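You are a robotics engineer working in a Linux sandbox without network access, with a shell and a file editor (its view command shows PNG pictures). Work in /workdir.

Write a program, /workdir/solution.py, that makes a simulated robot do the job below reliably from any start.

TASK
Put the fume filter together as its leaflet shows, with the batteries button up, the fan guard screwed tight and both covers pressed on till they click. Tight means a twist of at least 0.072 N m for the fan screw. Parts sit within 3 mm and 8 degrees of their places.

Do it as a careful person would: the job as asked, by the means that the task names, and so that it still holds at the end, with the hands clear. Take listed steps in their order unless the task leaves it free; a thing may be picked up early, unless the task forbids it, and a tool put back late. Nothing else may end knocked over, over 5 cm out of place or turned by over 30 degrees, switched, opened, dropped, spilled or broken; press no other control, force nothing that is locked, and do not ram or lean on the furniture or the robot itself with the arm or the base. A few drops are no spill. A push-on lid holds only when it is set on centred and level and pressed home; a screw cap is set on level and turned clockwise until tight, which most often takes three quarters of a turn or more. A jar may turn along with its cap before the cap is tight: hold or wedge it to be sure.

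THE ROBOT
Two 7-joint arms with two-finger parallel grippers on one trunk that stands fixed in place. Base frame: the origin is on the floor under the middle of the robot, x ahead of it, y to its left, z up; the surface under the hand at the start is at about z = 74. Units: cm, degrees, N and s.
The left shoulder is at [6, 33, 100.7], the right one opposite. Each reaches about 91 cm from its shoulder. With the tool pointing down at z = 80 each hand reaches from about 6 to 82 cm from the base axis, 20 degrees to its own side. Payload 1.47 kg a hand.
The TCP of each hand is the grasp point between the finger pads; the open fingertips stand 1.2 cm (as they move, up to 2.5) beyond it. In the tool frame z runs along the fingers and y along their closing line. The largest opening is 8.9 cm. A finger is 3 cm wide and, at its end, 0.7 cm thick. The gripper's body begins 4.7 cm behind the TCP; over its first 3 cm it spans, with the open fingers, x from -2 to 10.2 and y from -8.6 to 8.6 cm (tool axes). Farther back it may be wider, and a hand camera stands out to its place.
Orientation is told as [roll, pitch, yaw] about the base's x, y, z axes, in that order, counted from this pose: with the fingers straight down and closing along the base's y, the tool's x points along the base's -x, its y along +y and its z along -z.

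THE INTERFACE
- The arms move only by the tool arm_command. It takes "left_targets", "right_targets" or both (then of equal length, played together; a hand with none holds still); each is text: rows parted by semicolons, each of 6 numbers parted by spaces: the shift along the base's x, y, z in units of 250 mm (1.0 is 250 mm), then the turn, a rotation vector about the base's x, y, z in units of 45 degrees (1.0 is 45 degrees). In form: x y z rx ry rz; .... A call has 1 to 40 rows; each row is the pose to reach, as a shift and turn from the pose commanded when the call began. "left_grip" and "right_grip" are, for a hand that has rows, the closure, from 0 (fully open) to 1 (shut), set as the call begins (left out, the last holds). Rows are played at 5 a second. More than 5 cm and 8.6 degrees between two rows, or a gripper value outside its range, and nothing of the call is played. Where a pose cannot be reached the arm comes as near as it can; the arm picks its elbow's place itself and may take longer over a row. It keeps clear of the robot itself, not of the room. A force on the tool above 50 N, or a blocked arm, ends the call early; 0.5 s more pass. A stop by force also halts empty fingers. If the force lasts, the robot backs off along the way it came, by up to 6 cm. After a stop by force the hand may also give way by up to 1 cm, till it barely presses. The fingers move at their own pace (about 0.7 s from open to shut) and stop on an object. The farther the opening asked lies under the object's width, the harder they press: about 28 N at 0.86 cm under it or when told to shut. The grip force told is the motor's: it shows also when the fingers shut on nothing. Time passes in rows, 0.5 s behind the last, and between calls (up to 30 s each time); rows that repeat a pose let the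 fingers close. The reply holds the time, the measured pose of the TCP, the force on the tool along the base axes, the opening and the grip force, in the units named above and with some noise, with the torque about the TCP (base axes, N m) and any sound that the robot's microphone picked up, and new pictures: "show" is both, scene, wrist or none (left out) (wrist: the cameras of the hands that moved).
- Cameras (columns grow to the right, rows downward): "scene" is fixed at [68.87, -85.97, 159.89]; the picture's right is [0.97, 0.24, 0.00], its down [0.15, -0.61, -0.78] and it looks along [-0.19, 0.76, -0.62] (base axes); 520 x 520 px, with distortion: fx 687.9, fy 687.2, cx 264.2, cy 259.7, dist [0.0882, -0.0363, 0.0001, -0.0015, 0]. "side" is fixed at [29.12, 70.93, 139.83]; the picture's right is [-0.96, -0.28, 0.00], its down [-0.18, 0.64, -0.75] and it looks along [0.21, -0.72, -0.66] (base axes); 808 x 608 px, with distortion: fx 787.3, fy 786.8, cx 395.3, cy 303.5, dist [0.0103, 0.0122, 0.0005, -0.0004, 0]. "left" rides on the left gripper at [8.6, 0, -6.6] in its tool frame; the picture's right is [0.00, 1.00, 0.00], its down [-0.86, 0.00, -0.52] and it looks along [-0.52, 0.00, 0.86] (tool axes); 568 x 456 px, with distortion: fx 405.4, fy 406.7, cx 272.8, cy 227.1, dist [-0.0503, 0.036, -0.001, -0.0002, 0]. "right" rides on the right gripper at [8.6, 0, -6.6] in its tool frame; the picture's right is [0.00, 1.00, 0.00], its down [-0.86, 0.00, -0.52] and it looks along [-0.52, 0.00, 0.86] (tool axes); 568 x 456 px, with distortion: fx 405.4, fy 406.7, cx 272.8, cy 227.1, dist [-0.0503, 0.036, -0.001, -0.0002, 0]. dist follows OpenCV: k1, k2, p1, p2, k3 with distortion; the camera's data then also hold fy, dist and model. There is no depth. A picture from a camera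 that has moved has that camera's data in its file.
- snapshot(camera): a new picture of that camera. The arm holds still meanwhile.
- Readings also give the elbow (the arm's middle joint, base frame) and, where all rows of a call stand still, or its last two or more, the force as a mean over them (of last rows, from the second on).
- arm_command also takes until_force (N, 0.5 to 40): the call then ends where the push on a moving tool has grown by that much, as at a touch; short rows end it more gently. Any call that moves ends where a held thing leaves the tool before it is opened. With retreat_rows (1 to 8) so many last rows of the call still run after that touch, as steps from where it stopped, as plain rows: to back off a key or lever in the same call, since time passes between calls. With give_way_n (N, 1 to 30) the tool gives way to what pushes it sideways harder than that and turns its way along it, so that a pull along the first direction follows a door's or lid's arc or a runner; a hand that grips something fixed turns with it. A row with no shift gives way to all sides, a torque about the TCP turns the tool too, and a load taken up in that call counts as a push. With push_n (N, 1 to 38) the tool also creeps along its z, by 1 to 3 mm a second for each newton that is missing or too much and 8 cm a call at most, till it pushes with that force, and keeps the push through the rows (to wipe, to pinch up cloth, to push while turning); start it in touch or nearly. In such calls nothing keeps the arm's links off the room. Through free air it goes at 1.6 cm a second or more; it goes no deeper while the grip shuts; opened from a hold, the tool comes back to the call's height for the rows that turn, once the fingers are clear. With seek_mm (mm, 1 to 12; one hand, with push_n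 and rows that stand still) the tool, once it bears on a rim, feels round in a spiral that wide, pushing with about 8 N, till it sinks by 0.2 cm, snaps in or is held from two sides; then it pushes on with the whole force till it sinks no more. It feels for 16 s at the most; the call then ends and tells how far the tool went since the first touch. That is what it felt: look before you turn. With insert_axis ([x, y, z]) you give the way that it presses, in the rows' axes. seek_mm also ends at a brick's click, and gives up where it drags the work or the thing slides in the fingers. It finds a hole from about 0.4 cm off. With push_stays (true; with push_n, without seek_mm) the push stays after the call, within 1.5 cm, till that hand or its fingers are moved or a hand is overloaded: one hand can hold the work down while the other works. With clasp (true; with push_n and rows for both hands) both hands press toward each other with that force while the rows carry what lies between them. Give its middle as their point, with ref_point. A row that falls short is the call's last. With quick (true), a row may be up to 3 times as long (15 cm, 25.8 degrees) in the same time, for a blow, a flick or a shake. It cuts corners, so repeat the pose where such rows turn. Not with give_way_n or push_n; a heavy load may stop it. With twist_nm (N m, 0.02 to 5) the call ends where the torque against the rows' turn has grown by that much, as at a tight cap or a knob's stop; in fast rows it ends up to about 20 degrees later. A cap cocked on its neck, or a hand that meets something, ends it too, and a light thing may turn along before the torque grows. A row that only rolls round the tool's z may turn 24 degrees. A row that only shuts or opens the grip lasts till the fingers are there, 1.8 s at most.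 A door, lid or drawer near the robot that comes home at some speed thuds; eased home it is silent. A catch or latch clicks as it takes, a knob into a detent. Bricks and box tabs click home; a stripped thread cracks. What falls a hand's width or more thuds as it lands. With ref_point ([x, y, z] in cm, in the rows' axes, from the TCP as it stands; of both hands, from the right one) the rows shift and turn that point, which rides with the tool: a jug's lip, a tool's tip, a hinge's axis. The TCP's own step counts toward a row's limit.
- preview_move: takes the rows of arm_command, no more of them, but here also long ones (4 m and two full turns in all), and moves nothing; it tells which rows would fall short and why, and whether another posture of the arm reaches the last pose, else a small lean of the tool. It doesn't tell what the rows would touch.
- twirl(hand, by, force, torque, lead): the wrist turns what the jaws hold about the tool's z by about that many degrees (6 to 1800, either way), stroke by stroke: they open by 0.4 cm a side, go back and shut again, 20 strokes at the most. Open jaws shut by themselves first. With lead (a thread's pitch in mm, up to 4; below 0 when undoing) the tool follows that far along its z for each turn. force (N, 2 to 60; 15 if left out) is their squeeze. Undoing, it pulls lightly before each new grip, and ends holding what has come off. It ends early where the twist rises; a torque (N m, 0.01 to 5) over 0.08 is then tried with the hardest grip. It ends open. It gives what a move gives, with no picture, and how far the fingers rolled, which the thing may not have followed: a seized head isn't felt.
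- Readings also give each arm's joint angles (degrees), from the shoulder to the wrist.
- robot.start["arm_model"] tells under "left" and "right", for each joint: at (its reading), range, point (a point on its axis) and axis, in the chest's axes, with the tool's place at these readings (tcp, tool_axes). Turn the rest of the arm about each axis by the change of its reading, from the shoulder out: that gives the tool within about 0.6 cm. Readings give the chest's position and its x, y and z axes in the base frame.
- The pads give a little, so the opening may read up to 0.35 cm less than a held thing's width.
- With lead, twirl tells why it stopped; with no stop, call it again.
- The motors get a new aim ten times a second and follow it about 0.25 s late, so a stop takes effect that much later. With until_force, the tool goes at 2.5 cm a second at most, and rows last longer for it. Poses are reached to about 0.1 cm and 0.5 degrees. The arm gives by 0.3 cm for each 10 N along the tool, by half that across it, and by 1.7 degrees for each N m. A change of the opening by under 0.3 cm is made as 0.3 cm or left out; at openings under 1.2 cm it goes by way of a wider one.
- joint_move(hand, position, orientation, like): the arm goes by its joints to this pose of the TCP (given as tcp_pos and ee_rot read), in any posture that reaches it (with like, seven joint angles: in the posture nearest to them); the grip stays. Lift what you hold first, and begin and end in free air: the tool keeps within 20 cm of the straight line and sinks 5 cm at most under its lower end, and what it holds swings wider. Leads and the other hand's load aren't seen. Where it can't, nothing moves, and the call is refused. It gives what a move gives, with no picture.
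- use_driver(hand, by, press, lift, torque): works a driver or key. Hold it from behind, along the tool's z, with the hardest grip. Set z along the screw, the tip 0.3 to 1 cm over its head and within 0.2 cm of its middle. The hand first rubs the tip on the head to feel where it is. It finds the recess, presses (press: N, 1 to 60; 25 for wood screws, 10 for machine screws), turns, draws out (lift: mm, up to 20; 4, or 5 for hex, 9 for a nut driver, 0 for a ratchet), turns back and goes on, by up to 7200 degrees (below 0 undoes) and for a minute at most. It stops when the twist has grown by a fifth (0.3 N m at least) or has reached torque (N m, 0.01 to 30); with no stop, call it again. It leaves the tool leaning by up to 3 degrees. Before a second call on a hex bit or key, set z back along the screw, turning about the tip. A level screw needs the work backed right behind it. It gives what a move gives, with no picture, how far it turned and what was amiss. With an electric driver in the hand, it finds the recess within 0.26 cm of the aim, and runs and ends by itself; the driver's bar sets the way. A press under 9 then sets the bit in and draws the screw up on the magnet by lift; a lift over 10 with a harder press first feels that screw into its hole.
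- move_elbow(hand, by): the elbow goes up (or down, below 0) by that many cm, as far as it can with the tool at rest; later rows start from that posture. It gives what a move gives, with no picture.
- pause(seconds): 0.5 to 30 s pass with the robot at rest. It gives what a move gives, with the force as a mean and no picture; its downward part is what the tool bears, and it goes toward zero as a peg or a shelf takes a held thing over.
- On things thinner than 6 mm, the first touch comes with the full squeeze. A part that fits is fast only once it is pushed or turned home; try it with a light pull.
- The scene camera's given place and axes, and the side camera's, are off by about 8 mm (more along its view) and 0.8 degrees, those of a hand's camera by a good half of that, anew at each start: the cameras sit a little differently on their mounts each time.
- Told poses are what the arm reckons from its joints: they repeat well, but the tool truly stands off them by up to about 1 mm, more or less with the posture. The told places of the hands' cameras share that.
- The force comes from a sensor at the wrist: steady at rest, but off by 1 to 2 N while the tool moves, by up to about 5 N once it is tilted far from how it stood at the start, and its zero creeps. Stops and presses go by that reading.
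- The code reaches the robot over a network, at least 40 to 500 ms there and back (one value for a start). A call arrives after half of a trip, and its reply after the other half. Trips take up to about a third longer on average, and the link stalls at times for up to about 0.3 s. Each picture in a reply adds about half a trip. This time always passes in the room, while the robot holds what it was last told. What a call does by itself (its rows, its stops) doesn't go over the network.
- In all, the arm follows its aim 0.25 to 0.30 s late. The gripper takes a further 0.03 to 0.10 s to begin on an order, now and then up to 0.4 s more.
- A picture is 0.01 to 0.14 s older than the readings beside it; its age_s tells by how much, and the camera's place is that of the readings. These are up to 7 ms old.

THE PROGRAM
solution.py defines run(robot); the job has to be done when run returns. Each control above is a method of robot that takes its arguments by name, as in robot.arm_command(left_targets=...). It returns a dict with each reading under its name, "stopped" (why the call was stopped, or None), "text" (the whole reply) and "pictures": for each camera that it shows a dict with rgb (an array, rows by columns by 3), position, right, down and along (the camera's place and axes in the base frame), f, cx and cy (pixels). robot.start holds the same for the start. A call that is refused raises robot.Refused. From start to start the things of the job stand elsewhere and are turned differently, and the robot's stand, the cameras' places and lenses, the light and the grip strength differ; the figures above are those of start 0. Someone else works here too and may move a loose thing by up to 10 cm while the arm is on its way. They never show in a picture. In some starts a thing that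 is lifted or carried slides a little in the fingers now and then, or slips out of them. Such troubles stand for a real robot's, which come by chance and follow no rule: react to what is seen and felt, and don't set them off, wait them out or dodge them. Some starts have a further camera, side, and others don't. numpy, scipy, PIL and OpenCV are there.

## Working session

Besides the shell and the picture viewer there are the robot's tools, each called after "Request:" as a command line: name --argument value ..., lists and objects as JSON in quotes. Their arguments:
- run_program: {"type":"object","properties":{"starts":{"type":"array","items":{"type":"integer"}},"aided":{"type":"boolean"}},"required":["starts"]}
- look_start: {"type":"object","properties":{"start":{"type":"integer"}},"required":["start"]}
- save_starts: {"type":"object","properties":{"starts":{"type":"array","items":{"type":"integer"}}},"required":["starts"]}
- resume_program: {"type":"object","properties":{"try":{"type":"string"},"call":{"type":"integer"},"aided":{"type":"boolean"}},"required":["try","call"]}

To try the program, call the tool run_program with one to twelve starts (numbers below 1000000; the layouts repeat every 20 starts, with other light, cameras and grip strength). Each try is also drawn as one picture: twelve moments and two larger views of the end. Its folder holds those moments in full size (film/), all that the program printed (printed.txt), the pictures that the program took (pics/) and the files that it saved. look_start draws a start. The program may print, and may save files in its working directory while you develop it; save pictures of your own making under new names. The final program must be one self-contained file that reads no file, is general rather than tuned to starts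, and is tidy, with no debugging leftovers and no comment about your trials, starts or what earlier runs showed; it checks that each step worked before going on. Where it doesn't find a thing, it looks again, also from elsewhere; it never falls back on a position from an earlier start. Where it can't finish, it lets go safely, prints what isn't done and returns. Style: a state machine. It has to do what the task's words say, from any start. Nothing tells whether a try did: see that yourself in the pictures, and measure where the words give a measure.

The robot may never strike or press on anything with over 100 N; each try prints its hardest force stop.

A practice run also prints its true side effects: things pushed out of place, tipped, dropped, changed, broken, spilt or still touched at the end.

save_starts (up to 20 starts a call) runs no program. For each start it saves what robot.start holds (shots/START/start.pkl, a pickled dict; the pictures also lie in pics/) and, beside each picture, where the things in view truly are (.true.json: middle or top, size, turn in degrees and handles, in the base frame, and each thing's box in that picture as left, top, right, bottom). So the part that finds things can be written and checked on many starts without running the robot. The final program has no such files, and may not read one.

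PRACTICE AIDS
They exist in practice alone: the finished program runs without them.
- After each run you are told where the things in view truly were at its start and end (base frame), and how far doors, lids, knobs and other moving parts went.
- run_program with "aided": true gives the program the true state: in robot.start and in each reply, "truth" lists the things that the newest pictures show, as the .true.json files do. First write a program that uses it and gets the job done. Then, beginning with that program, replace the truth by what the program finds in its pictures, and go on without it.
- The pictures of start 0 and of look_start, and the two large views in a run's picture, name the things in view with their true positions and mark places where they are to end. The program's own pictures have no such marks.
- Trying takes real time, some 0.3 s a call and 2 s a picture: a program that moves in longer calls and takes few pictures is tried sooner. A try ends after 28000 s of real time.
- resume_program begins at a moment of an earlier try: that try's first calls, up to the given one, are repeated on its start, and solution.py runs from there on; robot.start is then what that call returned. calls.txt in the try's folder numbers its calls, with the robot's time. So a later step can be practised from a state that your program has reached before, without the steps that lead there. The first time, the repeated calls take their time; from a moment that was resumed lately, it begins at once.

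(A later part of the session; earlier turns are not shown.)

Request:
run_program --starts '[128,129,130,131,138,139,120,135]' --aided true

```text
start 128: the program ran to its end; ended at 2180 s after 1074 calls; force stops 0; side effects: none; picture: runs/057_start128/film.png
truly, at the start (base frame, cm): green battery middle [39.8, 13.4, 77.5], turned 3.0 degrees; green battery middle [60.2, 13.0, 77.5], turned -71.0 degrees; yellow dust filter middle [45.5, 24.0, 77.5], turned -90.0 degrees; carbon cartridge middle [32.3, 6.6, 77.5], turned -3.0 degrees; carbon cartridge middle [62.1, -3.5, 77.5], turned 162.0 degrees; filter fan middle [52.6, -16.5, 75.6], turned 88.0 degrees; fan guard middle [54.6, -36.5, 75.2], turned 54.0 degrees; fan screw middle [36.5, -17.3, 75.2], turned 81.0 degrees; fan screw middle [51.4, -24.9, 75.2], turned 46.0 degrees; green battery cover middle [45.5, 15.7, 76.1], turned 6.0 degrees; blue cartridge cover middle [34.6, -1.7, 76.1], turned 45.0 degrees; fume filter housing middle [51.5, -2.5, 76.9], turned -90.0 degrees; fume filter parts board middle [46.0, -2.5, 75.9], turned -90.0 degrees; stubby screwdriver middle [42.0, -28.7, 79.7], turned 95.0 degrees; fume filter leaflet middle [75.0, -2.5, 87.3], turned -90.0 degrees; folded teal t-shirt middle [47.7, 49.1, 76.9], turned -89.0 degrees
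truly, at the end (base frame, cm): green battery middle [50.3, 5.0, 77.9], turned -56.0 degrees; green battery middle [52.7, 5.0, 77.9], turned -74.0 degrees; yellow dust filter middle [51.5, 2.0, 77.9], turned -90.0 degrees; carbon cartridge middle [51.5, -2.1, 77.9], turned -90.0 degrees; carbon cartridge middle [51.5, 0.1, 77.9], turned 90.0 degrees; filter fan middle [51.5, -7.9, 79.2], turned 90.0 degrees; fan guard middle [51.6, -7.9, 79.8], turned -90.0 degrees; fan screw middle [48.8, -7.9, 79.4], turned -14.0 degrees; fan screw middle [54.2, -7.9, 79.4], turned 119.0 degrees; green battery cover middle [51.5, 5.0, 79.7], turned -90.0 degrees; blue cartridge cover middle [51.5, -0.3, 79.7], turned 90.0 degrees; folded teal t-shirt middle [47.7, 49.1, 76.9], turned -89.0 degrees; stubby screwdriver middle [42.0, -28.8, 79.7], turned 83.0 degrees; folded teal t-shirt middle [49.4, 49.6, 74.9], turned -91.0 degrees
fit, carbon cartridge: the part has left the fingers
fit, fan: the part has left the fingers
set_down, fan guard: the part has left the fingers
set_down, screw: the part has left the fingers
set_down, screw: the part has left the fingers
fit, screw: the part has left the fingers
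drive, screwdriver: the part has left the fingers
take, screwdriver: the fingers met something
fit, green cover: the part has left the fingers
The fume filter is put together.

start 129: the program ran to its end; ended at 2017 s after 1045 calls; force stops 0; side effects: none; picture: runs/057_start129/film.png
truly, at the start (base frame, cm): green battery middle [41.9, 9.8, 77.5], turned -111.0 degrees; green battery middle [61.6, 27.0, 77.5], turned 136.0 degrees; yellow dust filter middle [45.5, 34.0, 77.5], turned -90.0 degrees; carbon cartridge middle [43.9, 27.1, 77.5], turned 38.0 degrees; carbon cartridge middle [33.8, 28.6, 77.5], turned 153.0 degrees; filter fan middle [32.2, -7.2, 75.6], turned 0.0 degrees; fan guard middle [54.0, -24.7, 75.3], turned -168.0 degrees; fan screw middle [46.5, -7.9, 75.2], turned -39.0 degrees; fan screw middle [34.3, -0.6, 75.2], turned 130.0 degrees; green battery cover middle [32.3, 36.2, 76.1], turned 55.0 degrees; blue cartridge cover middle [31.2, 12.7, 76.1], turned 150.0 degrees; stubby screwdriver middle [42.0, -18.7, 79.7], turned 95.0 degrees; fume filter housing middle [51.5, 7.5, 76.9], turned -90.0 degrees; fume filter parts board middle [46.0, 7.5, 75.9], turned -90.0 degrees; fume filter leaflet middle [76.4, 2.4, 87.3], turned -89.0 degrees; folded teal t-shirt middle [47.6, 59.1, 76.9], turned -89.0 degrees
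truly, at the end (base frame, cm): green battery middle [52.6, 15.0, 77.9], turned -112.0 degrees; green battery middle [50.2, 15.0, 77.9], turned 72.0 degrees; yellow dust filter middle [51.4, 12.0, 77.9], turned -90.0 degrees; carbon cartridge middle [51.5, 7.9, 77.9], turned -90.0 degrees; carbon cartridge middle [51.5, 10.1, 77.9], turned 90.0 degrees; filter fan middle [51.5, 2.1, 79.2], turned -89.0 degrees; fan guard middle [51.4, 2.1, 79.8], turned -88.0 degrees; fan screw middle [54.2, 2.1, 79.4], turned -169.0 degrees; fan screw middle [48.8, 2.1, 79.4], turned -8.0 degrees; green battery cover middle [51.4, 15.0, 79.7], turned 89.0 degrees; blue cartridge cover middle [51.4, 9.7, 79.7], turned -90.0 degrees; stubby screwdriver middle [42.1, -18.5, 79.7], turned 73.0 degrees
fit, battery: the part has left the fingers
fit, carbon cartridge: the part has left the fingers
fit, fan: the part has left the fingers
fit, screw: the part has left the fingers
fit, screw: the part has left the fingers
set_down, screw: the part has left the fingers
drive, screwdriver: the part has left the fingers
fit, blue cover: the part has left the fingers
The fume filter is put together.

start 130: the program ran to its end; ended at 2105 s after 1090 calls; force stops 0; side effects: none; picture: runs/057_start130/film.png
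truly, at the start (base frame, cm): green battery middle [40.8, -13.7, 77.5], turned 9.0 degrees; green battery middle [37.5, -2.6, 77.5], turned -9.0 degrees; yellow dust filter middle [50.5, 19.0, 77.5], turned -90.0 degrees; carbon cartridge middle [37.5, 3.2, 77.5], turned -99.0 degrees; carbon cartridge middle [41.3, -6.6, 77.5], turned 160.0 degrees; filter fan middle [39.9, -21.0, 75.6], turned 28.0 degrees; fan guard middle [55.1, -40.4, 75.3], turned -16.0 degrees; fan screw middle [41.1, -27.0, 75.2], turned 148.0 degrees; fan screw middle [66.5, -21.1, 75.2], turned 52.0 degrees; green battery cover middle [45.6, 8.0, 76.1], turned -142.0 degrees; blue cartridge cover middle [56.7, 8.8, 76.1], turned -96.0 degrees; stubby screwdriver middle [47.0, -33.6, 79.7], turned 95.0 degrees; fume filter housing middle [56.5, -7.5, 76.9], turned -90.0 degrees; fume filter parts board middle [51.0, -7.5, 75.9], turned -90.0 degrees; folded teal t-shirt middle [52.6, 44.1, 76.9], turned -89.0 degrees; folded teal t-shirt middle [54.4, 44.6, 74.9], turned -91.0 degrees
truly, at the end (base frame, cm): green battery middle [55.1, -0.1, 77.9], turned -48.0 degrees; green battery middle [57.5, -0.1, 77.9], turned 14.0 degrees; yellow dust filter middle [56.3, -3.1, 77.9], turned 90.0 degrees; carbon cartridge middle [56.3, -5.0, 77.9], turned -90.0 degrees; carbon cartridge middle [56.3, -7.2, 77.9], turned -90.0 degrees; filter fan middle [56.3, -13.0, 79.2], turned -89.0 degrees; fan guard middle [56.3, -13.0, 79.8], turned -89.0 degrees; fan screw middle [53.6, -13.0, 79.4], turned -4.0 degrees; fan screw middle [59.0, -13.0, 79.4], turned 8.0 degrees; green battery cover middle [56.3, -0.1, 79.7], turned 90.0 degrees; blue cartridge cover middle [56.3, -5.4, 79.7], turned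 -90.0 degrees; stubby screwdriver middle [47.0, -33.6, 79.7], turned 121.0 degrees; folded teal t-shirt middle [52.6, 44.1, 76.9], turned -89.0 degrees; folded teal t-shirt middle [54.4, 44.6, 74.9], turned -91.0 degrees
fit, battery: the part has left the fingers
set_down, battery: the part has left the fingers
fit, yellow filter: the part has left the fingers
fit, carbon cartridge: the part has left the fingers
fit, fan guard: the part has left the fingers
fit, screw: the part has left the fingers
set_down, screw: the part has left the fingers
fit, blue cover: the part has left the fingers
fit, green cover: the part has left the fingers
The fume filter is put together.

start 131: the program ran to its end; ended at 1873 s after 998 calls; force stops 0; side effects: none; picture: runs/057_start131/film.png
truly, at the start (base frame, cm): green battery middle [48.6, 16.1, 77.5], turned -5.0 degrees; green battery middle [51.5, 20.3, 77.5], turned 160.0 degrees; yellow dust filter middle [60.5, 34.0, 77.5], turned -90.0 degrees; carbon cartridge middle [69.2, 34.9, 77.5], turned 156.0 degrees; carbon cartridge middle [56.1, 13.9, 77.5], turned 121.0 degrees; filter fan middle [69.3, -12.1, 75.6], turned 91.0 degrees; fan guard middle [73.9, -24.4, 75.3], turned 164.0 degrees; fan screw middle [53.4, 25.6, 75.2], turned 126.0 degrees; fan screw middle [68.3, -7.2, 75.2], turned 3.0 degrees; green battery cover middle [51.4, 33.3, 76.1], turned 45.0 degrees; blue cartridge cover middle [56.9, 5.4, 76.1], turned 85.0 degrees; stubby screwdriver middle [57.0, -18.6, 79.7], turned 95.0 degrees; fume filter parts board middle [61.0, 7.5, 75.9], turned -90.0 degrees; fume filter housing middle [66.5, 7.5, 76.9], turned -90.0 degrees
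truly, at the end (base frame, cm): green battery middle [67.7, 14.9, 77.9], turned -14.0 degrees; green battery middle [65.4, 14.9, 77.9], turned 98.0 degrees; yellow dust filter middle [66.5, 11.9, 77.9], turned -90.0 degrees; carbon cartridge middle [66.5, 10.0, 77.9], turned 90.0 degrees; carbon cartridge middle [66.5, 7.8, 77.9], turned -90.0 degrees; filter fan middle [66.4, 2.0, 79.2], turned 90.0 degrees; fan guard middle [66.4, 2.0, 79.8], turned 90.0 degrees; fan screw middle [69.2, 2.0, 79.4], turned 145.0 degrees; fan screw middle [63.8, 2.0, 79.5], turned 34.0 degrees; green battery cover middle [51.4, 33.3, 76.1], turned 45.0 degrees; blue cartridge cover middle [56.9, 5.4, 76.1], turned 85.0 degrees
fit, battery: the part has left the fingers
fit, yellow filter: the part has left the fingers
fit, carbon cartridge: the part has left the fingers
take, fan: the fingers missed the part
fit, screw: the part has left the fingers
set_down, screw: the part has left the fingers
set_down, screw: the part has left the fingers
fit, screw: the part has left the fingers
drive, screwdriver: the part has left the fingers
drive, screwdriver: the arm does not reach there
drive, screwdriver: the arm does not reach there
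drive, screwdriver: the arm finds no way
drive, screwdriver: the arm finds no way
drive, screwdriver: the arm finds no way
drive, screwdriver: the arm finds no way
drive, screwdriver: the arm finds no way
Not done: screwdriver, blue cover, green cover, tightening a screw, tightening a screw

start 138: the program ran to its end; ended at 2822 s after 1367 calls; force stops 0; side effects: none; picture: runs/057_start138/film.png
truly, at the start (base frame, cm): green battery middle [66.9, 29.1, 77.5], turned 73.0 degrees; green battery middle [54.9, 10.8, 77.5], turned -140.0 degrees; yellow dust filter middle [55.5, 29.0, 77.5], turned -90.0 degrees; carbon cartridge middle [76.0, 28.0, 74.8], turned 160.0 degrees; carbon cartridge middle [44.2, -3.0, 77.5], turned -11.0 degrees; filter fan middle [50.0, -7.7, 75.6], turned 13.0 degrees; fan guard middle [70.2, -27.7, 75.3], turned 117.0 degrees; fan screw middle [45.2, 8.7, 75.2], turned 111.0 degrees; fan screw middle [45.0, -17.7, 75.2], turned 101.0 degrees; green battery cover middle [51.3, 6.1, 76.1], turned -83.0 degrees; blue cartridge cover middle [48.0, 19.2, 76.1], turned -95.0 degrees; stubby screwdriver middle [52.0, -23.6, 79.7], turned 95.0 degrees; folded teal t-shirt middle [57.6, 54.1, 76.9], turned -89.0 degrees; fume filter parts board middle [56.0, 2.5, 75.9], turned -90.0 degrees; folded teal t-shirt middle [59.3, 54.6, 74.9], turned -91.0 degrees; fume filter housing middle [61.5, 2.5, 76.9], turned -90.0 degrees
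truly, at the end (base frame, cm): green battery middle [62.7, 9.7, 77.9], turned 83.0 degrees; green battery middle [60.3, 9.7, 77.9], turned 29.0 degrees; yellow dust filter middle [61.5, 6.7, 77.9], turned -90.0 degrees; carbon cartridge middle [61.5, 2.6, 77.9], turned -90.0 degrees; carbon cartridge middle [61.5, 4.8, 77.9], turned 90.0 degrees; filter fan middle [61.4, -3.2, 79.2], turned 90.0 degrees; fan guard middle [61.4, -3.1, 79.8], turned 89.0 degrees; fan screw middle [64.2, -3.1, 79.4], turned 8.0 degrees; fan screw middle [58.8, -3.1, 79.4], turned -86.0 degrees; green battery cover middle [61.5, 9.8, 79.7], turned 90.0 degrees; blue cartridge cover middle [61.5, 4.5, 79.7], turned -90.0 degrees; folded teal t-shirt middle [57.6, 54.1, 76.9], turned -89.0 degrees; folded teal t-shirt middle [59.3, 54.6, 74.9], turned -91.0 degrees; stubby screwdriver middle [51.9, -23.6, 79.7], turned 90.0 degrees
fit, battery: the part has left the fingers
fit, battery: the part has left the fingers
take, battery: the fingers missed the part
fit, yellow filter: the part has left the fingers
fit, carbon cartridge: the part has left the fingers
set_down, carbon cartridge: the part has left the fingers
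fit, fan: the part has left the fingers
fit, fan guard: the part has left the fingers
set_down, screw: the part has left the fingers
fit, screw: the part has left the fingers
take, screw: the part has left the fingers
set_down, screw: the part has left the fingers
fit, screw: the part has left the fingers
fit, blue cover: the part has left the fingers
set_down, green cover: the part has left the fingers
The fume filter is put together.

start 139: the program ran to its end; ended at 3506 s after 1609 calls; force stops 0; side effects: none; picture: runs/057_start139/film.png
truly, at the start (base frame, cm): green battery middle [46.1, 3.5, 77.5], turned 91.0 degrees; green battery middle [69.8, 11.1, 77.5], turned -19.0 degrees; yellow dust filter middle [55.5, 29.0, 77.5], turned -90.0 degrees; carbon cartridge middle [41.3, 12.5, 77.5], turned -94.0 degrees; carbon cartridge middle [69.9, 21.6, 77.5], turned -174.0 degrees; filter fan middle [42.5, -4.9, 75.6], turned 74.0 degrees; fan guard middle [66.3, -31.3, 75.2], turned 162.0 degrees; fan screw middle [39.9, 4.8, 75.2], turned 166.0 degrees; fan screw middle [70.6, 2.3, 75.2], turned -117.0 degrees; green battery cover middle [74.3, 28.6, 75.7], turned 39.0 degrees; blue cartridge cover middle [52.1, 3.1, 76.1], turned -179.0 degrees; stubby screwdriver middle [52.0, -23.6, 79.7], turned 95.0 degrees; fume filter parts board middle [56.0, 2.5, 75.9], turned -90.0 degrees; fume filter housing middle [61.5, 2.5, 76.9], turned -90.0 degrees
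truly, at the end (base frame, cm): green battery middle [60.0, 9.8, 77.9], turned -123.0 degrees; green battery middle [62.4, 9.8, 77.9], turned -34.0 degrees; yellow dust filter middle [61.2, 6.8, 77.9], turned 90.0 degrees; carbon cartridge middle [61.2, 5.0, 77.9], turned -90.0 degrees; carbon cartridge middle [61.2, 2.7, 77.9], turned -90.0 degrees; filter fan middle [61.2, -3.0, 79.2], turned 91.0 degrees; fan guard middle [61.2, -3.0, 79.8], turned -88.0 degrees; fan screw middle [58.5, -3.1, 79.4], turned -81.0 degrees; fan screw middle [63.9, -3.0, 79.4], turned -26.0 degrees; green battery cover middle [73.0, 27.3, 75.9], turned 58.0 degrees; blue cartridge cover middle [61.2, 4.5, 79.7], turned 90.0 degrees; folded teal t-shirt middle [57.6, 54.1, 76.9], turned -89.0 degrees; folded teal t-shirt middle [59.3, 54.6, 74.9], turned -91.0 degrees; stubby screwdriver middle [52.0, -23.5, 79.7], turned 97.0 degrees
fit, battery: the part has left the fingers
set_down, battery: the part has left the fingers
fit, yellow filter: the part has left the fingers
fit, carbon cartridge: the part has left the fingers
fit, screw: the part has left the fingers
set_down, screw: the part has left the fingers
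take, screw: the fingers missed the part
fit, screw: the part has left the fingers
take, screw: the fingers missed the part
fit, screw: the part has left the fingers
fit, screw: the part has left the fingers
drive, screwdriver: the part has left the fingers
fit, blue cover: the part has left the fingers
set_down, green cover: the part has left the fingers
WALL CAP
Not done: green cover

start 120: the program ran to its end; ended at 1782 s after 987 calls; force stops 0; side effects: none; picture: runs/057_start120/film.png
truly, at the start (base frame, cm): green battery middle [44.2, -1.2, 77.5], turned -69.0 degrees; green battery middle [44.0, 34.9, 77.5], turned 62.0 degrees; yellow dust filter middle [50.5, 34.0, 77.5], turned -90.0 degrees; carbon cartridge middle [64.4, 24.1, 77.5], turned 36.0 degrees; carbon cartridge middle [56.8, 28.6, 77.5], turned 92.0 degrees; filter fan middle [44.7, 8.3, 75.6], turned 59.0 degrees; fan guard middle [54.6, -18.8, 75.3], turned -33.0 degrees; fan screw middle [39.8, -14.3, 75.2], turned 149.0 degrees; fan screw middle [63.5, -1.5, 75.2], turned -1.0 degrees; green battery cover middle [64.3, 31.6, 76.1], turned 49.0 degrees; blue cartridge cover middle [56.4, 22.2, 76.1], turned -67.0 degrees; stubby screwdriver middle [47.0, -18.6, 79.7], turned 95.0 degrees; fume filter parts board middle [51.0, 7.5, 75.9], turned -90.0 degrees; fume filter housing middle [56.5, 7.5, 76.9], turned -90.0 degrees
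truly, at the end (base frame, cm): green battery middle [57.7, 15.0, 77.9], turned -83.0 degrees; green battery middle [55.2, 15.0, 77.9], turned 123.0 degrees; yellow dust filter middle [56.5, 12.0, 77.9], turned -90.0 degrees; carbon cartridge middle [56.5, 7.9, 77.9], turned -90.0 degrees; carbon cartridge middle [56.4, 10.1, 77.9], turned 90.0 degrees; filter fan middle [56.5, 2.1, 79.2], turned 91.0 degrees; fan guard middle [56.4, 2.1, 79.8], turned -88.0 degrees; fan screw middle [53.8, 2.1, 79.4], turned 149.0 degrees; fan screw middle [59.2, 2.1, 79.4], turned 66.0 degrees; green battery cover middle [56.4, 15.0, 79.7], turned 90.0 degrees; blue cartridge cover middle [56.5, 9.7, 79.7], turned -90.0 degrees; folded teal t-shirt middle [52.6, 59.1, 76.9], turned -89.0 degrees; folded teal t-shirt middle [54.3, 59.6, 74.9], turned -91.0 degrees; stubby screwdriver middle [46.9, -19.1, 79.7], turned -81.0 degrees
fit, battery: the part has left the fingers
fit, battery: the part has left the fingers
fit, yellow filter: the part has left the fingers
fit, carbon cartridge: the part has left the fingers
fit, fan guard: the part has left the fingers
fit, screw: the part has left the fingers
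drive, screwdriver: the part has left the fingers
fit, green cover: the part has left the fingers
The fume filter is put together.

start 135: the program ran to its end; ended at 2494 s after 1331 calls; force stops 0; side effects: none; picture: runs/057_start135/film.png
truly, at the start (base frame, cm): green battery middle [51.6, -0.7, 77.5], turned 114.0 degrees; green battery middle [60.3, 14.2, 77.5], turned -177.0 degrees; yellow dust filter middle [55.5, 29.0, 77.5], turned -90.0 degrees; carbon cartridge middle [47.3, -6.6, 77.5], turned 118.0 degrees; carbon cartridge middle [42.4, 12.0, 77.5], turned -101.0 degrees; filter fan middle [52.2, 11.5, 75.6], turned 179.0 degrees; fan guard middle [59.6, -27.9, 75.3], turned -118.0 degrees; fan screw middle [69.0, 4.9, 75.2], turned 1.0 degrees; fan screw middle [73.8, 7.6, 74.7], turned 0.0 degrees; green battery cover middle [42.4, 19.1, 76.1], turned -133.0 degrees; blue cartridge cover middle [44.0, 4.7, 76.1], turned -157.0 degrees; stubby screwdriver middle [52.0, -23.6, 79.7], turned 95.0 degrees; fume filter parts board middle [56.0, 2.5, 75.9], turned -90.0 degrees; fume filter housing middle [61.5, 2.5, 76.9], turned -90.0 degrees
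truly, at the end (base frame, cm): green battery middle [62.6, 9.9, 77.9], turned 136.0 degrees; green battery middle [60.2, 9.9, 77.9], turned -81.0 degrees; yellow dust filter middle [61.4, 6.9, 77.9], turned 90.0 degrees; carbon cartridge middle [61.5, 5.0, 77.9], turned 90.0 degrees; carbon cartridge middle [61.5, 2.8, 77.9], turned 90.0 degrees; filter fan middle [61.5, -3.0, 79.2], turned 90.0 degrees; fan guard middle [61.5, -2.9, 79.8], turned -90.0 degrees; fan screw middle [64.2, -3.0, 79.4], turned 97.0 degrees; fan screw middle [58.8, -3.0, 79.4], turned 168.0 degrees; green battery cover middle [61.5, 9.9, 79.7], turned -90.0 degrees; blue cartridge cover middle [61.5, 4.6, 79.7], turned -90.0 degrees; folded teal t-shirt middle [57.6, 54.1, 76.9], turned -89.0 degrees; folded teal t-shirt middle [59.3, 54.6, 74.9], turned -91.0 degrees; stubby screwdriver middle [52.3, -24.5, 79.7], turned -74.0 degrees
fit, battery: the part has left the fingers
fit, yellow filter: the part has left the fingers
take, yellow filter: the part is not where it was
fit, yellow filter: the part has left the fingers
fit, carbon cartridge: the part has left the fingers
set_down, carbon cartridge: the part has left the fingers
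fit, fan: the part has left the fingers
fit, fan guard: the part has left the fingers
fit, screw: the part has left the fingers
set_down, screw: the part has left the fingers
drive, screwdriver: the part has left the fingers
take, screwdriver: the part has left the fingers
fit, blue cover: the part has left the fingers
fit, green cover: the part has left the fingers
The fume filter is put together.
```

```bash
cd /workdir/tmp; python3 dr.py '057_*'; grep -n "TROUBLE" ../runs/057_start131/log.txt | tail -9 | head -3; n=$(grep "^== " ../runs/057_start131/log.txt | grep -n "DRIVE" | head -3); echo "$n"; ./lg 057_start131 930 1000 j | cut -c1-200 | head -90
```

```text
120 202 battery i0 SUR FIT0
057_start120 8 drops
128 596 screw i84 SET84 i83 SUR FITr38 FIT0
128 763 screwdriver i0 SET75s i0 SET90 i22 FIT30 !met_something i22 SUR FIT30 DRI0
057_start128 8 drops
129 326 fan unseen5 i29 FIT0
129 517 screw i84 SET84 i83 SUR FITr28 FIT0
129 955 blue cover unseen4 i29 FIT0
057_start129 8 drops
057_start130 9 drops
131 743 screw i84 SET84 i84 SUR FITr28 FIT0
131 885 screwdriver WRONG0.5 FIT45 DRI0 !reach_there !reach_there !no_way !no_way !no_way !no_way !no_way
057_start131 8 drops
135 183 yellow filter unseen8 i99 SET60 i90 SET60 !it_was i90 SET45 i180 SUR FIT0
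135 820 screw unseen7 i84 SET84 i84 FITr33 SUR FIT0
135 1052 screwdriver WRONG0.5 FIT30 SUR DRI0
057_start135 13 drops
138 175 battery i90 SET35 !the_part i90 SET60 i0 FIT0
138 757 screw i83 SUR SET84
138 976 screw i84 SET84 i84 FITr28 SUR FIT0
057_start138 14 drops
139 537 screw unseen38 unseen38 SUR i83 SET84 !the_part i84 SET84 i84 FITr28
139 690 screw unseen6 unseen16 SUR unseen27 unseen27 unseen5 SET66 !the_part i83 DRANon i83 SET62 i83 FITr28 FIT0
139 1183 screw i84 SUR SET84 i84 FITr28 FIT0
139 1334 screwdriver unseen14 i0 FIT60 DRI0
057_start139 12 drops
1145:TROUBLE the part has left the fingers
1366:TROUBLE the part has left the fingers
1515:TROUBLE the arm does not reach there
102:== DRIVE @883 screwdriver setbacks=0 cpu=229 wall=2162
111:== DRIVE @965 screwdriver setbacks=2 cpu=282 wall=2382
113:== DRIVE @978 screwdriver setbacks=3 cpu=283 wall=2568
 #930 l n=7 {uf: 2} p=[56.91 -18.09 84.79] r=[0.2 -45.4 -90.5] f=[-0.2 0.3 -1.6] w=3.46 j=[46 44 -11 85 72 43 78] row 5: TOUCH
 #931 l n=4 {uf: 2} p=[56.92 -18.03 84.22] r=[0.3 -45.5 -90.6] f=[0.7 0.2 -2.0] w=3.46 j=[46 44 -11 85 72 43 77] row 4: TOUCH
 #932 l n=2 {uf: 2} p=[56.93 -18.01 84.23] r=[0.3 -45.4 -90.6] f=[0.3 0.3 -1.7] w=3.46 j=[46 44 -11 85 72 43 77] row 2: TOUCH
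lowered [ 0.02 -0.13 0.54 0.07 0.06 -0.17]
 #933 l n=15 {uf: 1.5} p=[56.94 -18.0 83.79] r=[0.3 -45.5 -90.5] f=[0.0 0.1 -0.4] w=3.46 j=[46 45 -10 85 72 43 76] row 12: TOUCH
 #934 l n=7 {uf: 1.5} p=[56.94 -18.0 83.79] r=[0.3 -45.5 -90.5] f=[-0.2 0.2 -0.6] w=3.46 j=[46 45 -10 85 72 43 76] row 3: TOUCH
lowered [ 0.03 -0.13 0.1 -0.03 0.06 -0.07]
 #935 l n=1 {'grip': 0.521} p=[56.91 -17.99 83.76] r=[0.5 -45.4 -90.7] f=[-0.2 0.9 -0.5] w=4.29 j=[46 45 -10 85 72 42 76]
 #936 l n=3 p=[56.82 -17.97 88.78] r=[0.5 -45.3 -90.7] f=[-0.3 0.4 -0.7] w=4.26 j=[47 40 -12 86 68 45 82]
== CHECK @936 screwdriver setbacks=1 cpu=276 wall=2339
 #937 look left
housing [0. 0. 0. 0. 0. 0.] 0.0 0
seated? [26.83 -9.43 1.21 0.29 3.82 6.69] 0.69
 #938 l joint_mov n=1 p=[67.87 2.08 89.44] r=[-0.1 -0.1 0.2] f=[-0.3 0.4 -0.9] w=4.29 j=[25 52 3 51 -2 76 -152]
 #939 look left
 #940 l joint_mov n=1 p=[69.08 8.74 86.79] r=[0.2 50.0 89.9] f=[-0.3 0.5 -0.5] w=4.26 j=[8 44 0 80 58 64 -114]
 #941 look left
 #942 l joint_mov n=1 p=[68.86 5.68 87.99] r=[19.8 15.6 133.0] f=[-0.7 0.2 -0.8] w=4.29 j=[15 47 1 67 26 66 -44]
 #943 l joint_mov n=1 p=[68.53 2.14 89.46] r=[-0.1 10.0 -179.9] f=[0.0 0.6 -0.9] w=4.29 j=[28 43 -1 70 -5 59 30]
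 #944 look left
 #945 l joint_mov n=1 p=[68.04 3.09 89.36] r=[-0.1 15.0 134.8] f=[-0.5 0.1 -0.8] w=4.29 j=[24 37 0 82 7 47 -25]
 #946 look left
housing [ 0.03 0.05 0. 0. -0. -0.22] 0.66 2503
guard [-0.01 -0.01 0.04 0.08 0.01 0.28] 0.92 326
hole 0.95
guard [-0.02 -0.05 0.01 -0.06 0.04 0.39] 0.94 314
hole 0.98
guard [ 0.02 -0.06 0. -0.01 -0.02 0.24] 0.97 323
hole 0.91
guard [-0.02 0.02 0.01 0.04 0.03 0.42] 0.92 294
hole 0.61
 #947 l joint_mov n=1 p=[62.5 2.02 89.36] r=[0.2 -0.2 0.0] f=[-0.4 0.2 -0.6] w=4.29 j=[29 38 0 75 0 67 -151]
 #948 look left
 #949 l joint_mov n=1 p=[63.7 0.95 89.33] r=[0.0 0.1 89.8] f=[-0.6 0.0 -0.5] w=4.26 j=[30 42 -1 68 1 69 -62]
 #950 look left
 #951 l joint_mov n=1 p=[63.7 8.72 86.87] r=[0.0 50.2 89.7] f=[-0.7 0.4 -0.5] w=4.26 j=[7 34 2 97 61 59 -120]
 #952 look left
 #953 l joint_mov n=1 p=[63.42 5.65 88.05] r=[20.2 14.2 133.0] f=[-0.4 0.3 -0.8] w=4.26 j=[17 36 1 84 28 61 -46]
 #954 l joint_mov n=1 p=[63.15 2.11 89.42] r=[0.1 10.0 -179.9] f=[-0.8 0.2 -0.8] w=4.29 j=[30 32 0 87 -6 52 33]
 #955 look left
housing [-0.01 -0.03 -0. 0. -0. 0.03] 0.74 2685
guard [-0.01 -0. 0.02 0.09 0.01 0.3 ] 0.95 325
hole 0.96
guard [-0.01 -0.01 0. 0.02 -0.02 0.12] 0.95 329
hole 1.2
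guard [ 0.02 -0.01 -0. 0.01 0.05 0.39] 0.95 309
hole 0.91
guard [-0.03 -0.02 0.01 -0.06 -0. 0.29] 0.96 292
hole 0.9
== PLAN @955 screwdriver setbacks=2 cpu=281 wall=2366
plan screwdriver right DRIVE tilt 0 w 3.3 5.1 cost 5.28 [26.83 -9.43 1.21 0.29 3.82 6.69] [26.5 -9.5 1.15 0. 0. 0. ]
== TAKE @955 screwdriver setbacks=2 cpu=281 wall=2366
 #956 l joint_mov n=1 p=[46.35 24.97 96.85] r=[-5.4 -0.1 123.4] f=[-0.5 0.0 -0.6] w=4.29 j=[15 -14 -2 132 -5 58 -41]
 #957 l joint_mov n=1 p=[27.83 50.08 104.92] r=[-0.1 -0.2 59.9] f=[-0.4 -0.2 -0.9] w=4.29 j=[-35 -40 -2 138 -1 82 -157]
 #958 r n=1 {'grip': 0.426} p=[27.95 -50.04 105.05] r=[0.1 -0.2 -60.3] f=[-0.5 1.3 -0.3] w=5.09 j=[-35 -40 -2 138 -1 82 -156]
 #959 r joint_mov n=1 p=[56.93 -19.97 89.4] r=[0.5 3.9 -83.9] f=[-0.2 1.1 -0.2] w=5.09 j=[12 14 2 112 4 53 -86]
 #960 look right
sight [ 0.08 0.15 0.26 -1.68 0.09 -3.26] 0.74
 #961 r n=6 {uf: 4} p=[57.01 -19.22 83.66] r=[0.2 2.4 -86.7] f=[-0.1 1.2 -0.2] w=5.09 j=[13 20 1 114 2 45 -81]
 #962 look right
sight [ 0.03 0.04 -0.07 -0.6 0.18 -0.79] 0.72
 #963 r n=2 {uf: 4} p=[57.02 -19.21 83.13] r=[0.2 1.3 -88.1] f=[-0.2 1.5 -0.4] w=5.09 j=[14 21 1 114 1 45 -78]
at take [-0.07 -0.01 -0.04 -0.06 -0.25 0.35]
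 #964 r n=1 {'grip': 1.0} p=[57.06 -19.15 83.13] r=[0.1 1.2 -88.1] f=[-0.8 0.9 -0.2] w=3.34 j=[14 21 1 114 1 45 -78]
 #965 r n=3 p=[57.05 -19.12 87.16] r=[0.2 1.3 -88.1] f=[-0.5 1.3 -1.4] w=3.34 j=[14 17 1 112 1 51 -78]
== DRIVE @965 screwdriver setbacks=2 cpu=282 wall=2382
 #966 r n=11 p=[68.73 1.64 93.51] r=[3.7 1.8 -89.8] f=[-0.2 0.8 -0.9] w=3.34 j=[28 58 3 34 -3 83 -60]
 #967 look right
 #968 r n=3 {uf: 5} p=[68.74 1.66 91.11] r=[3.8 1.8 -89.8] f=[-0.6 1.4 -0.6] w=3.34 j=[28 56 4 42 -3 77 -60]
 #969 look right
hold screwdriver [ 0.08 -0.02 3.22] [ 0.34 0.03 -0.94] [-0.01 -0.02 0.03] 0.64 254
housing [ 0.03 -0.03 0. 0. -0. -0.25] 0.72 545
guard [-0. -0.01 0.02 -0.07 0.07 0.54] 0.96 329
driver hold [ 0.08 -0.02 3.22 0.45 -0.54 179.06]
 #970 r n=1 {uf: 4} p=[68.71 1.57 90.68] r=[3.5 2.1 -89.8] f=[0.0 1.9 -0.6] w=3.34 j=[27 56 4 44 -3 76 -60]
 #971 r n=2 {uf: 4} p=[68.7 1.67 90.1] r=[3.7 1.8 -90.3] f=[-0.3 1.3 -0.8] w=3.34 j=[28 56 4 44 -3 76 -60]
 #972 r n=1 {uf: 4} p=[68.71 1.67 89.78] r=[3.0 2.0 -89.8] f=[-0.7 1.2 -1.1] w=3.34 j=[27 57 4 43 -3 76 -60]
 #973 r use_drive n=1 {'by': 3600 'press': 10 'lift': 4 'torque': 0.11} p=[68.7 1.69 88.61] r=[-3.3 2.4 160.8] f=[-0.3 1.7 0.7] w=3.34 j=[32 56 -7 47 6 73 46] has grown {'turned': 366.0}
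rned: 366.0
stopped: the twist has grown tip [5.53 2.82 2.09]
 #974 r n=4 p=[68.71 1.7 88.61] r=[-3.2 2.3 160.8] f=[-0.6 1.6 0.1] w=3.34 j=[32 56 -7 46 6 74 46]
twist 0.01
 #975 r n=5 p=[68.73 1.7 88.85] r=[-3.2 2.4 160.8] f=[-0.1 1.2 -0.9] w=3.34 j=[32 56 -7 46 6 74 46]
 #976 r n=5 p=[68.7 1.68 89.15] r=[-3.2 2.4 160.8] f=[-0.4 1.4 -0.9] w=3.34 j=[32 56 -7 46 6 74 46]
 #977 r n=5 p=[68.7 1.68 89.35] r=[-3.2 2.4 160.8] f=[-0.7 1.4 -0.9] w=3.34 j=[32 56 -7 45 6 75 46]
 #978 r n=3 p=[68.7 1.7 93.71] r=[-3.2 2.4 160.8] f=[-0.5 1.6 0.1] w=3.34 j=[31 59 -7 32 6 84 46]
TROUBLE the arm does not reach there
== RECOVER @978 screwdriver setbacks=3 cpu=283 wall=2568
== DRIVE @978 screwdriver setbacks=3 cpu=283 wall=2568
 #979 r n=18 p=[68.71 1.65 93.54] r=[3.8 2.0 -90.0] f=[-0.2 0.8 -0.6] w=3.34 j=[27 58 7 36 -6 82 -59]
```

```bash
cd /workdir/tmp; ./lg 057_start131 979 1000 j | cut -c1-170 | head -40; grep "^plan screwdriver" ../runs/057_start131/log.txt | cut -c1-100; sed -n '/^def forward/,$p' ../src/b_robot_model.py | head -70; grep -n "shoulder\|33 \* SIDE" ../src/*.py
```

```text
 #979 r n=18 p=[68.71 1.65 93.54] r=[3.8 2.0 -90.0] f=[-0.2 0.8 -0.6] w=3.34 j=[27 58 7 36 -6 82 -59]
 #980 look right
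 #981 r n=3 {uf: 5} p=[68.74 1.57 91.18] r=[3.8 2.1 -90.1] f=[-0.8 0.9 -0.6] w=3.34 j=[26 56 7 43 -6 77 -59]
 #982 look right
hold screwdriver [ 0.05 -0.02 3.24] [0.12 0.1 0.72] [-0.03 -0. 0.02] 0.72 254
housing [-0.01 0.05 -0. 0. -0. -0.03] 0.73 540
guard [ 0.01 -0.02 -0.03 -0.03 0.13 0.64] 0.93 329
driver hold [ 0.05 -0.02 3.24 0.61 -0.72 179.78]
 #983 r n=1 {uf: 4} p=[68.72 1.59 90.65] r=[3.8 2.0 -90.1] f=[-0.4 1.2 -0.6] w=3.34 j=[26 56 7 44 -6 76 -59]
 #984 r n=1 {uf: 4} p=[68.81 1.74 90.28] r=[3.4 1.9 -90.1] f=[-0.3 1.4 -0.3] w=3.34 j=[26 58 7 42 -6 77 -59]
 #985 r n=2 {uf: 4} p=[68.68 1.61 89.67] r=[3.3 1.8 -89.6] f=[-0.1 1.2 -0.6] w=3.34 j=[26 56 7 44 -6 76 -59]
 #986 r use_drive n=1 {'by': 3600 'press': 10 'lift': 4 'torque': 0.11} p=[68.8 1.78 88.61] r=[2.0 3.2 -122.1] f=[0.7 1.4 1.1] w=3.34 j=[28 57 3 45 -2 74 -28] has grown {
rned: 4.0
stopped: the twist has grown tip [5.39 2.8 2.07]
 #987 r n=4 p=[68.79 1.8 88.62] r=[2.2 3.2 -122.1] f=[-0.1 0.5 0.3] w=3.34 j=[28 57 2 45 -3 74 -28]
twist -0.019999999999999997
 #988 r n=5 p=[68.75 1.77 88.85] r=[2.1 3.2 -122.1] f=[-0.2 1.1 -0.3] w=3.34 j=[28 57 3 45 -2 75 -28]
 #989 r n=5 p=[68.77 1.78 89.13] r=[2.1 3.2 -122.1] f=[-0.2 1.2 -0.8] w=3.34 j=[28 57 3 44 -2 75 -28]
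 #990 r n=5 p=[68.77 1.76 89.38] r=[2.1 3.2 -122.1] f=[-0.5 1.2 -0.6] w=3.34 j=[28 57 3 44 -2 76 -28]
 #991 r n=3 p=[68.76 1.75 93.6] r=[2.1 3.2 -122.1] f=[-0.6 0.8 0.0] w=3.34 j=[28 61 3 29 -2 86 -28]
TROUBLE the arm does not reach there
== RECOVER @991 screwdriver setbacks=4 cpu=286 wall=2615
== DRIVE @991 screwdriver setbacks=4 cpu=286 wall=2615
TROUBLE the arm finds no way
== RECOVER @991 screwdriver setbacks=5 cpu=286 wall=2615
== DRIVE @991 screwdriver setbacks=5 cpu=286 wall=2615
TROUBLE the arm finds no way
== RECOVER @991 screwdriver setbacks=6 cpu=286 wall=2615
== DRIVE @991 screwdriver setbacks=6 cpu=286 wall=2615
TROUBLE the arm finds no way
== RECOVER @991 screwdriver setbacks=7 cpu=286 wall=2615
== DRIVE @991 screwdriver setbacks=7 cpu=286 wall=2615
TROUBLE the arm finds no way
== RECOVER @991 screwdriver setbacks=8 cpu=286 wall=2615
== DRIVE @991 screwdriver setbacks=8 cpu=286 wall=2615
TROUBLE the arm finds no way
== FINISH @991 screwdriver setbacks=9 cpu=286 wall=2615
 #992 r n=17 {uf: 3} p=[68.76 1.75 88.63] r=[2.1 3.2 -122.1] f=[-0.4 1.2 -0.2] w=3.34 j=[28 57 3 45 -3 74 -28] row 7: TOUCH
 #993 r n=12 {uf: 3} p=[68.76 1.75 88.63] r=[2.1 3.2 -122.1] f=[-0.5 1.2 0.5] w=3.34 j=[28 57 3 45 -3 74 -28] row 1: TOUCH
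 #994 r n=1 {'grip': 0.534} p=[68.76 1.75 88.63] r=[2.1 3.2 -122.1] f=[-0.4 1.3 0.1] w=4.22 j=[28 57 3 45 -3 74 -28]
plan screwdriver right DRIVE  tilt 0  w 3.3 5.1 cost 5.48 [ 26.56  -9.46   1.15   1.37   1.22 -76.47
plan screwdriver left FIT  tilt 45  w 3.3 5.1 cost 3.96 [  19.57   -7.89   -1.03 -116.31   17.89  13
plan screwdriver right DRIVE  tilt 0  w 3.3 5.1 cost 5.28 [26.83 -9.43  1.21  0.29  3.82  6.69] [26.
def forward(hand, angles):
    """The tool's pose and the arm's joints, as posture gives them, at these joint angles."""
    mirror = np.diag([1.0, -SIDE[hand], 1.0, 1.0])
    elbow = (shift(6, -33, 100.7) @ turn(Z, angles[0]) @ turn(Y, angles[1]) @ turn(Z, angles[2])
             @ shift(UPPER_ARM[0], 0, UPPER_ARM[1]) @ turn(Y, angles[3]))
    wrist = elbow @ shift(FOREARM[0], 0, FOREARM[1]) @ turn(Z, angles[4]) @ turn(Y, angles[5])
    flange = wrist @ shift(x=-WRIST_OFFSET)
    tool = flange @ turn(Z, angles[6] + 180) @ shift(z=WRIST_TO_TCP)
    return mirror @ tool @ mirror, place(mirror, [p[:3, 3] for p in (elbow, wrist, flange)])


def facing(hand, yaw, pitch=0.0):
    """The tool pointing down, turned inward by yaw; at a pitch of 31 its camera looks down."""
    return turn(Z, SIDE[hand] * yaw) @ turn(Y, pitch) @ DOWN


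def aimed_at(attitude, point, away):
    """The tool's pose, in this attitude, whose camera sees a point from so far away."""
    camera = placed_at(attitude, (0, 0, 0)) @ LENS
    return placed_at(attitude, point - away * camera[:3, 2] - camera[:3, 3])


../src/b_robot_model.py:54:    shoulder, way = np.array([6.0, -33.0, 100.7]), tool[:3, 2]
../src/b_robot_model.py:55:    flange = tool[:3, 3] - WRIST_TO_TCP * way - shoulder
../src/b_robot_model.py:76:    return angles, place(mirror, shoulder + np.array([elbow, wrist, flange]))
../src/g_planning.py:76:        shoulder = np.array([6.0, 33 * SIDE[self.hand], 0.0])
../src/g_planning.py:83:            stops = [shift(*back * unit((shoulder - pose[:3, 3]) * (1, 0.5, 0))) @ pose for pose in stops]
../src/g_planning.py:228:        inward = np.cross(point - (6, 33 * SIDE[hand], 0), Z)
```

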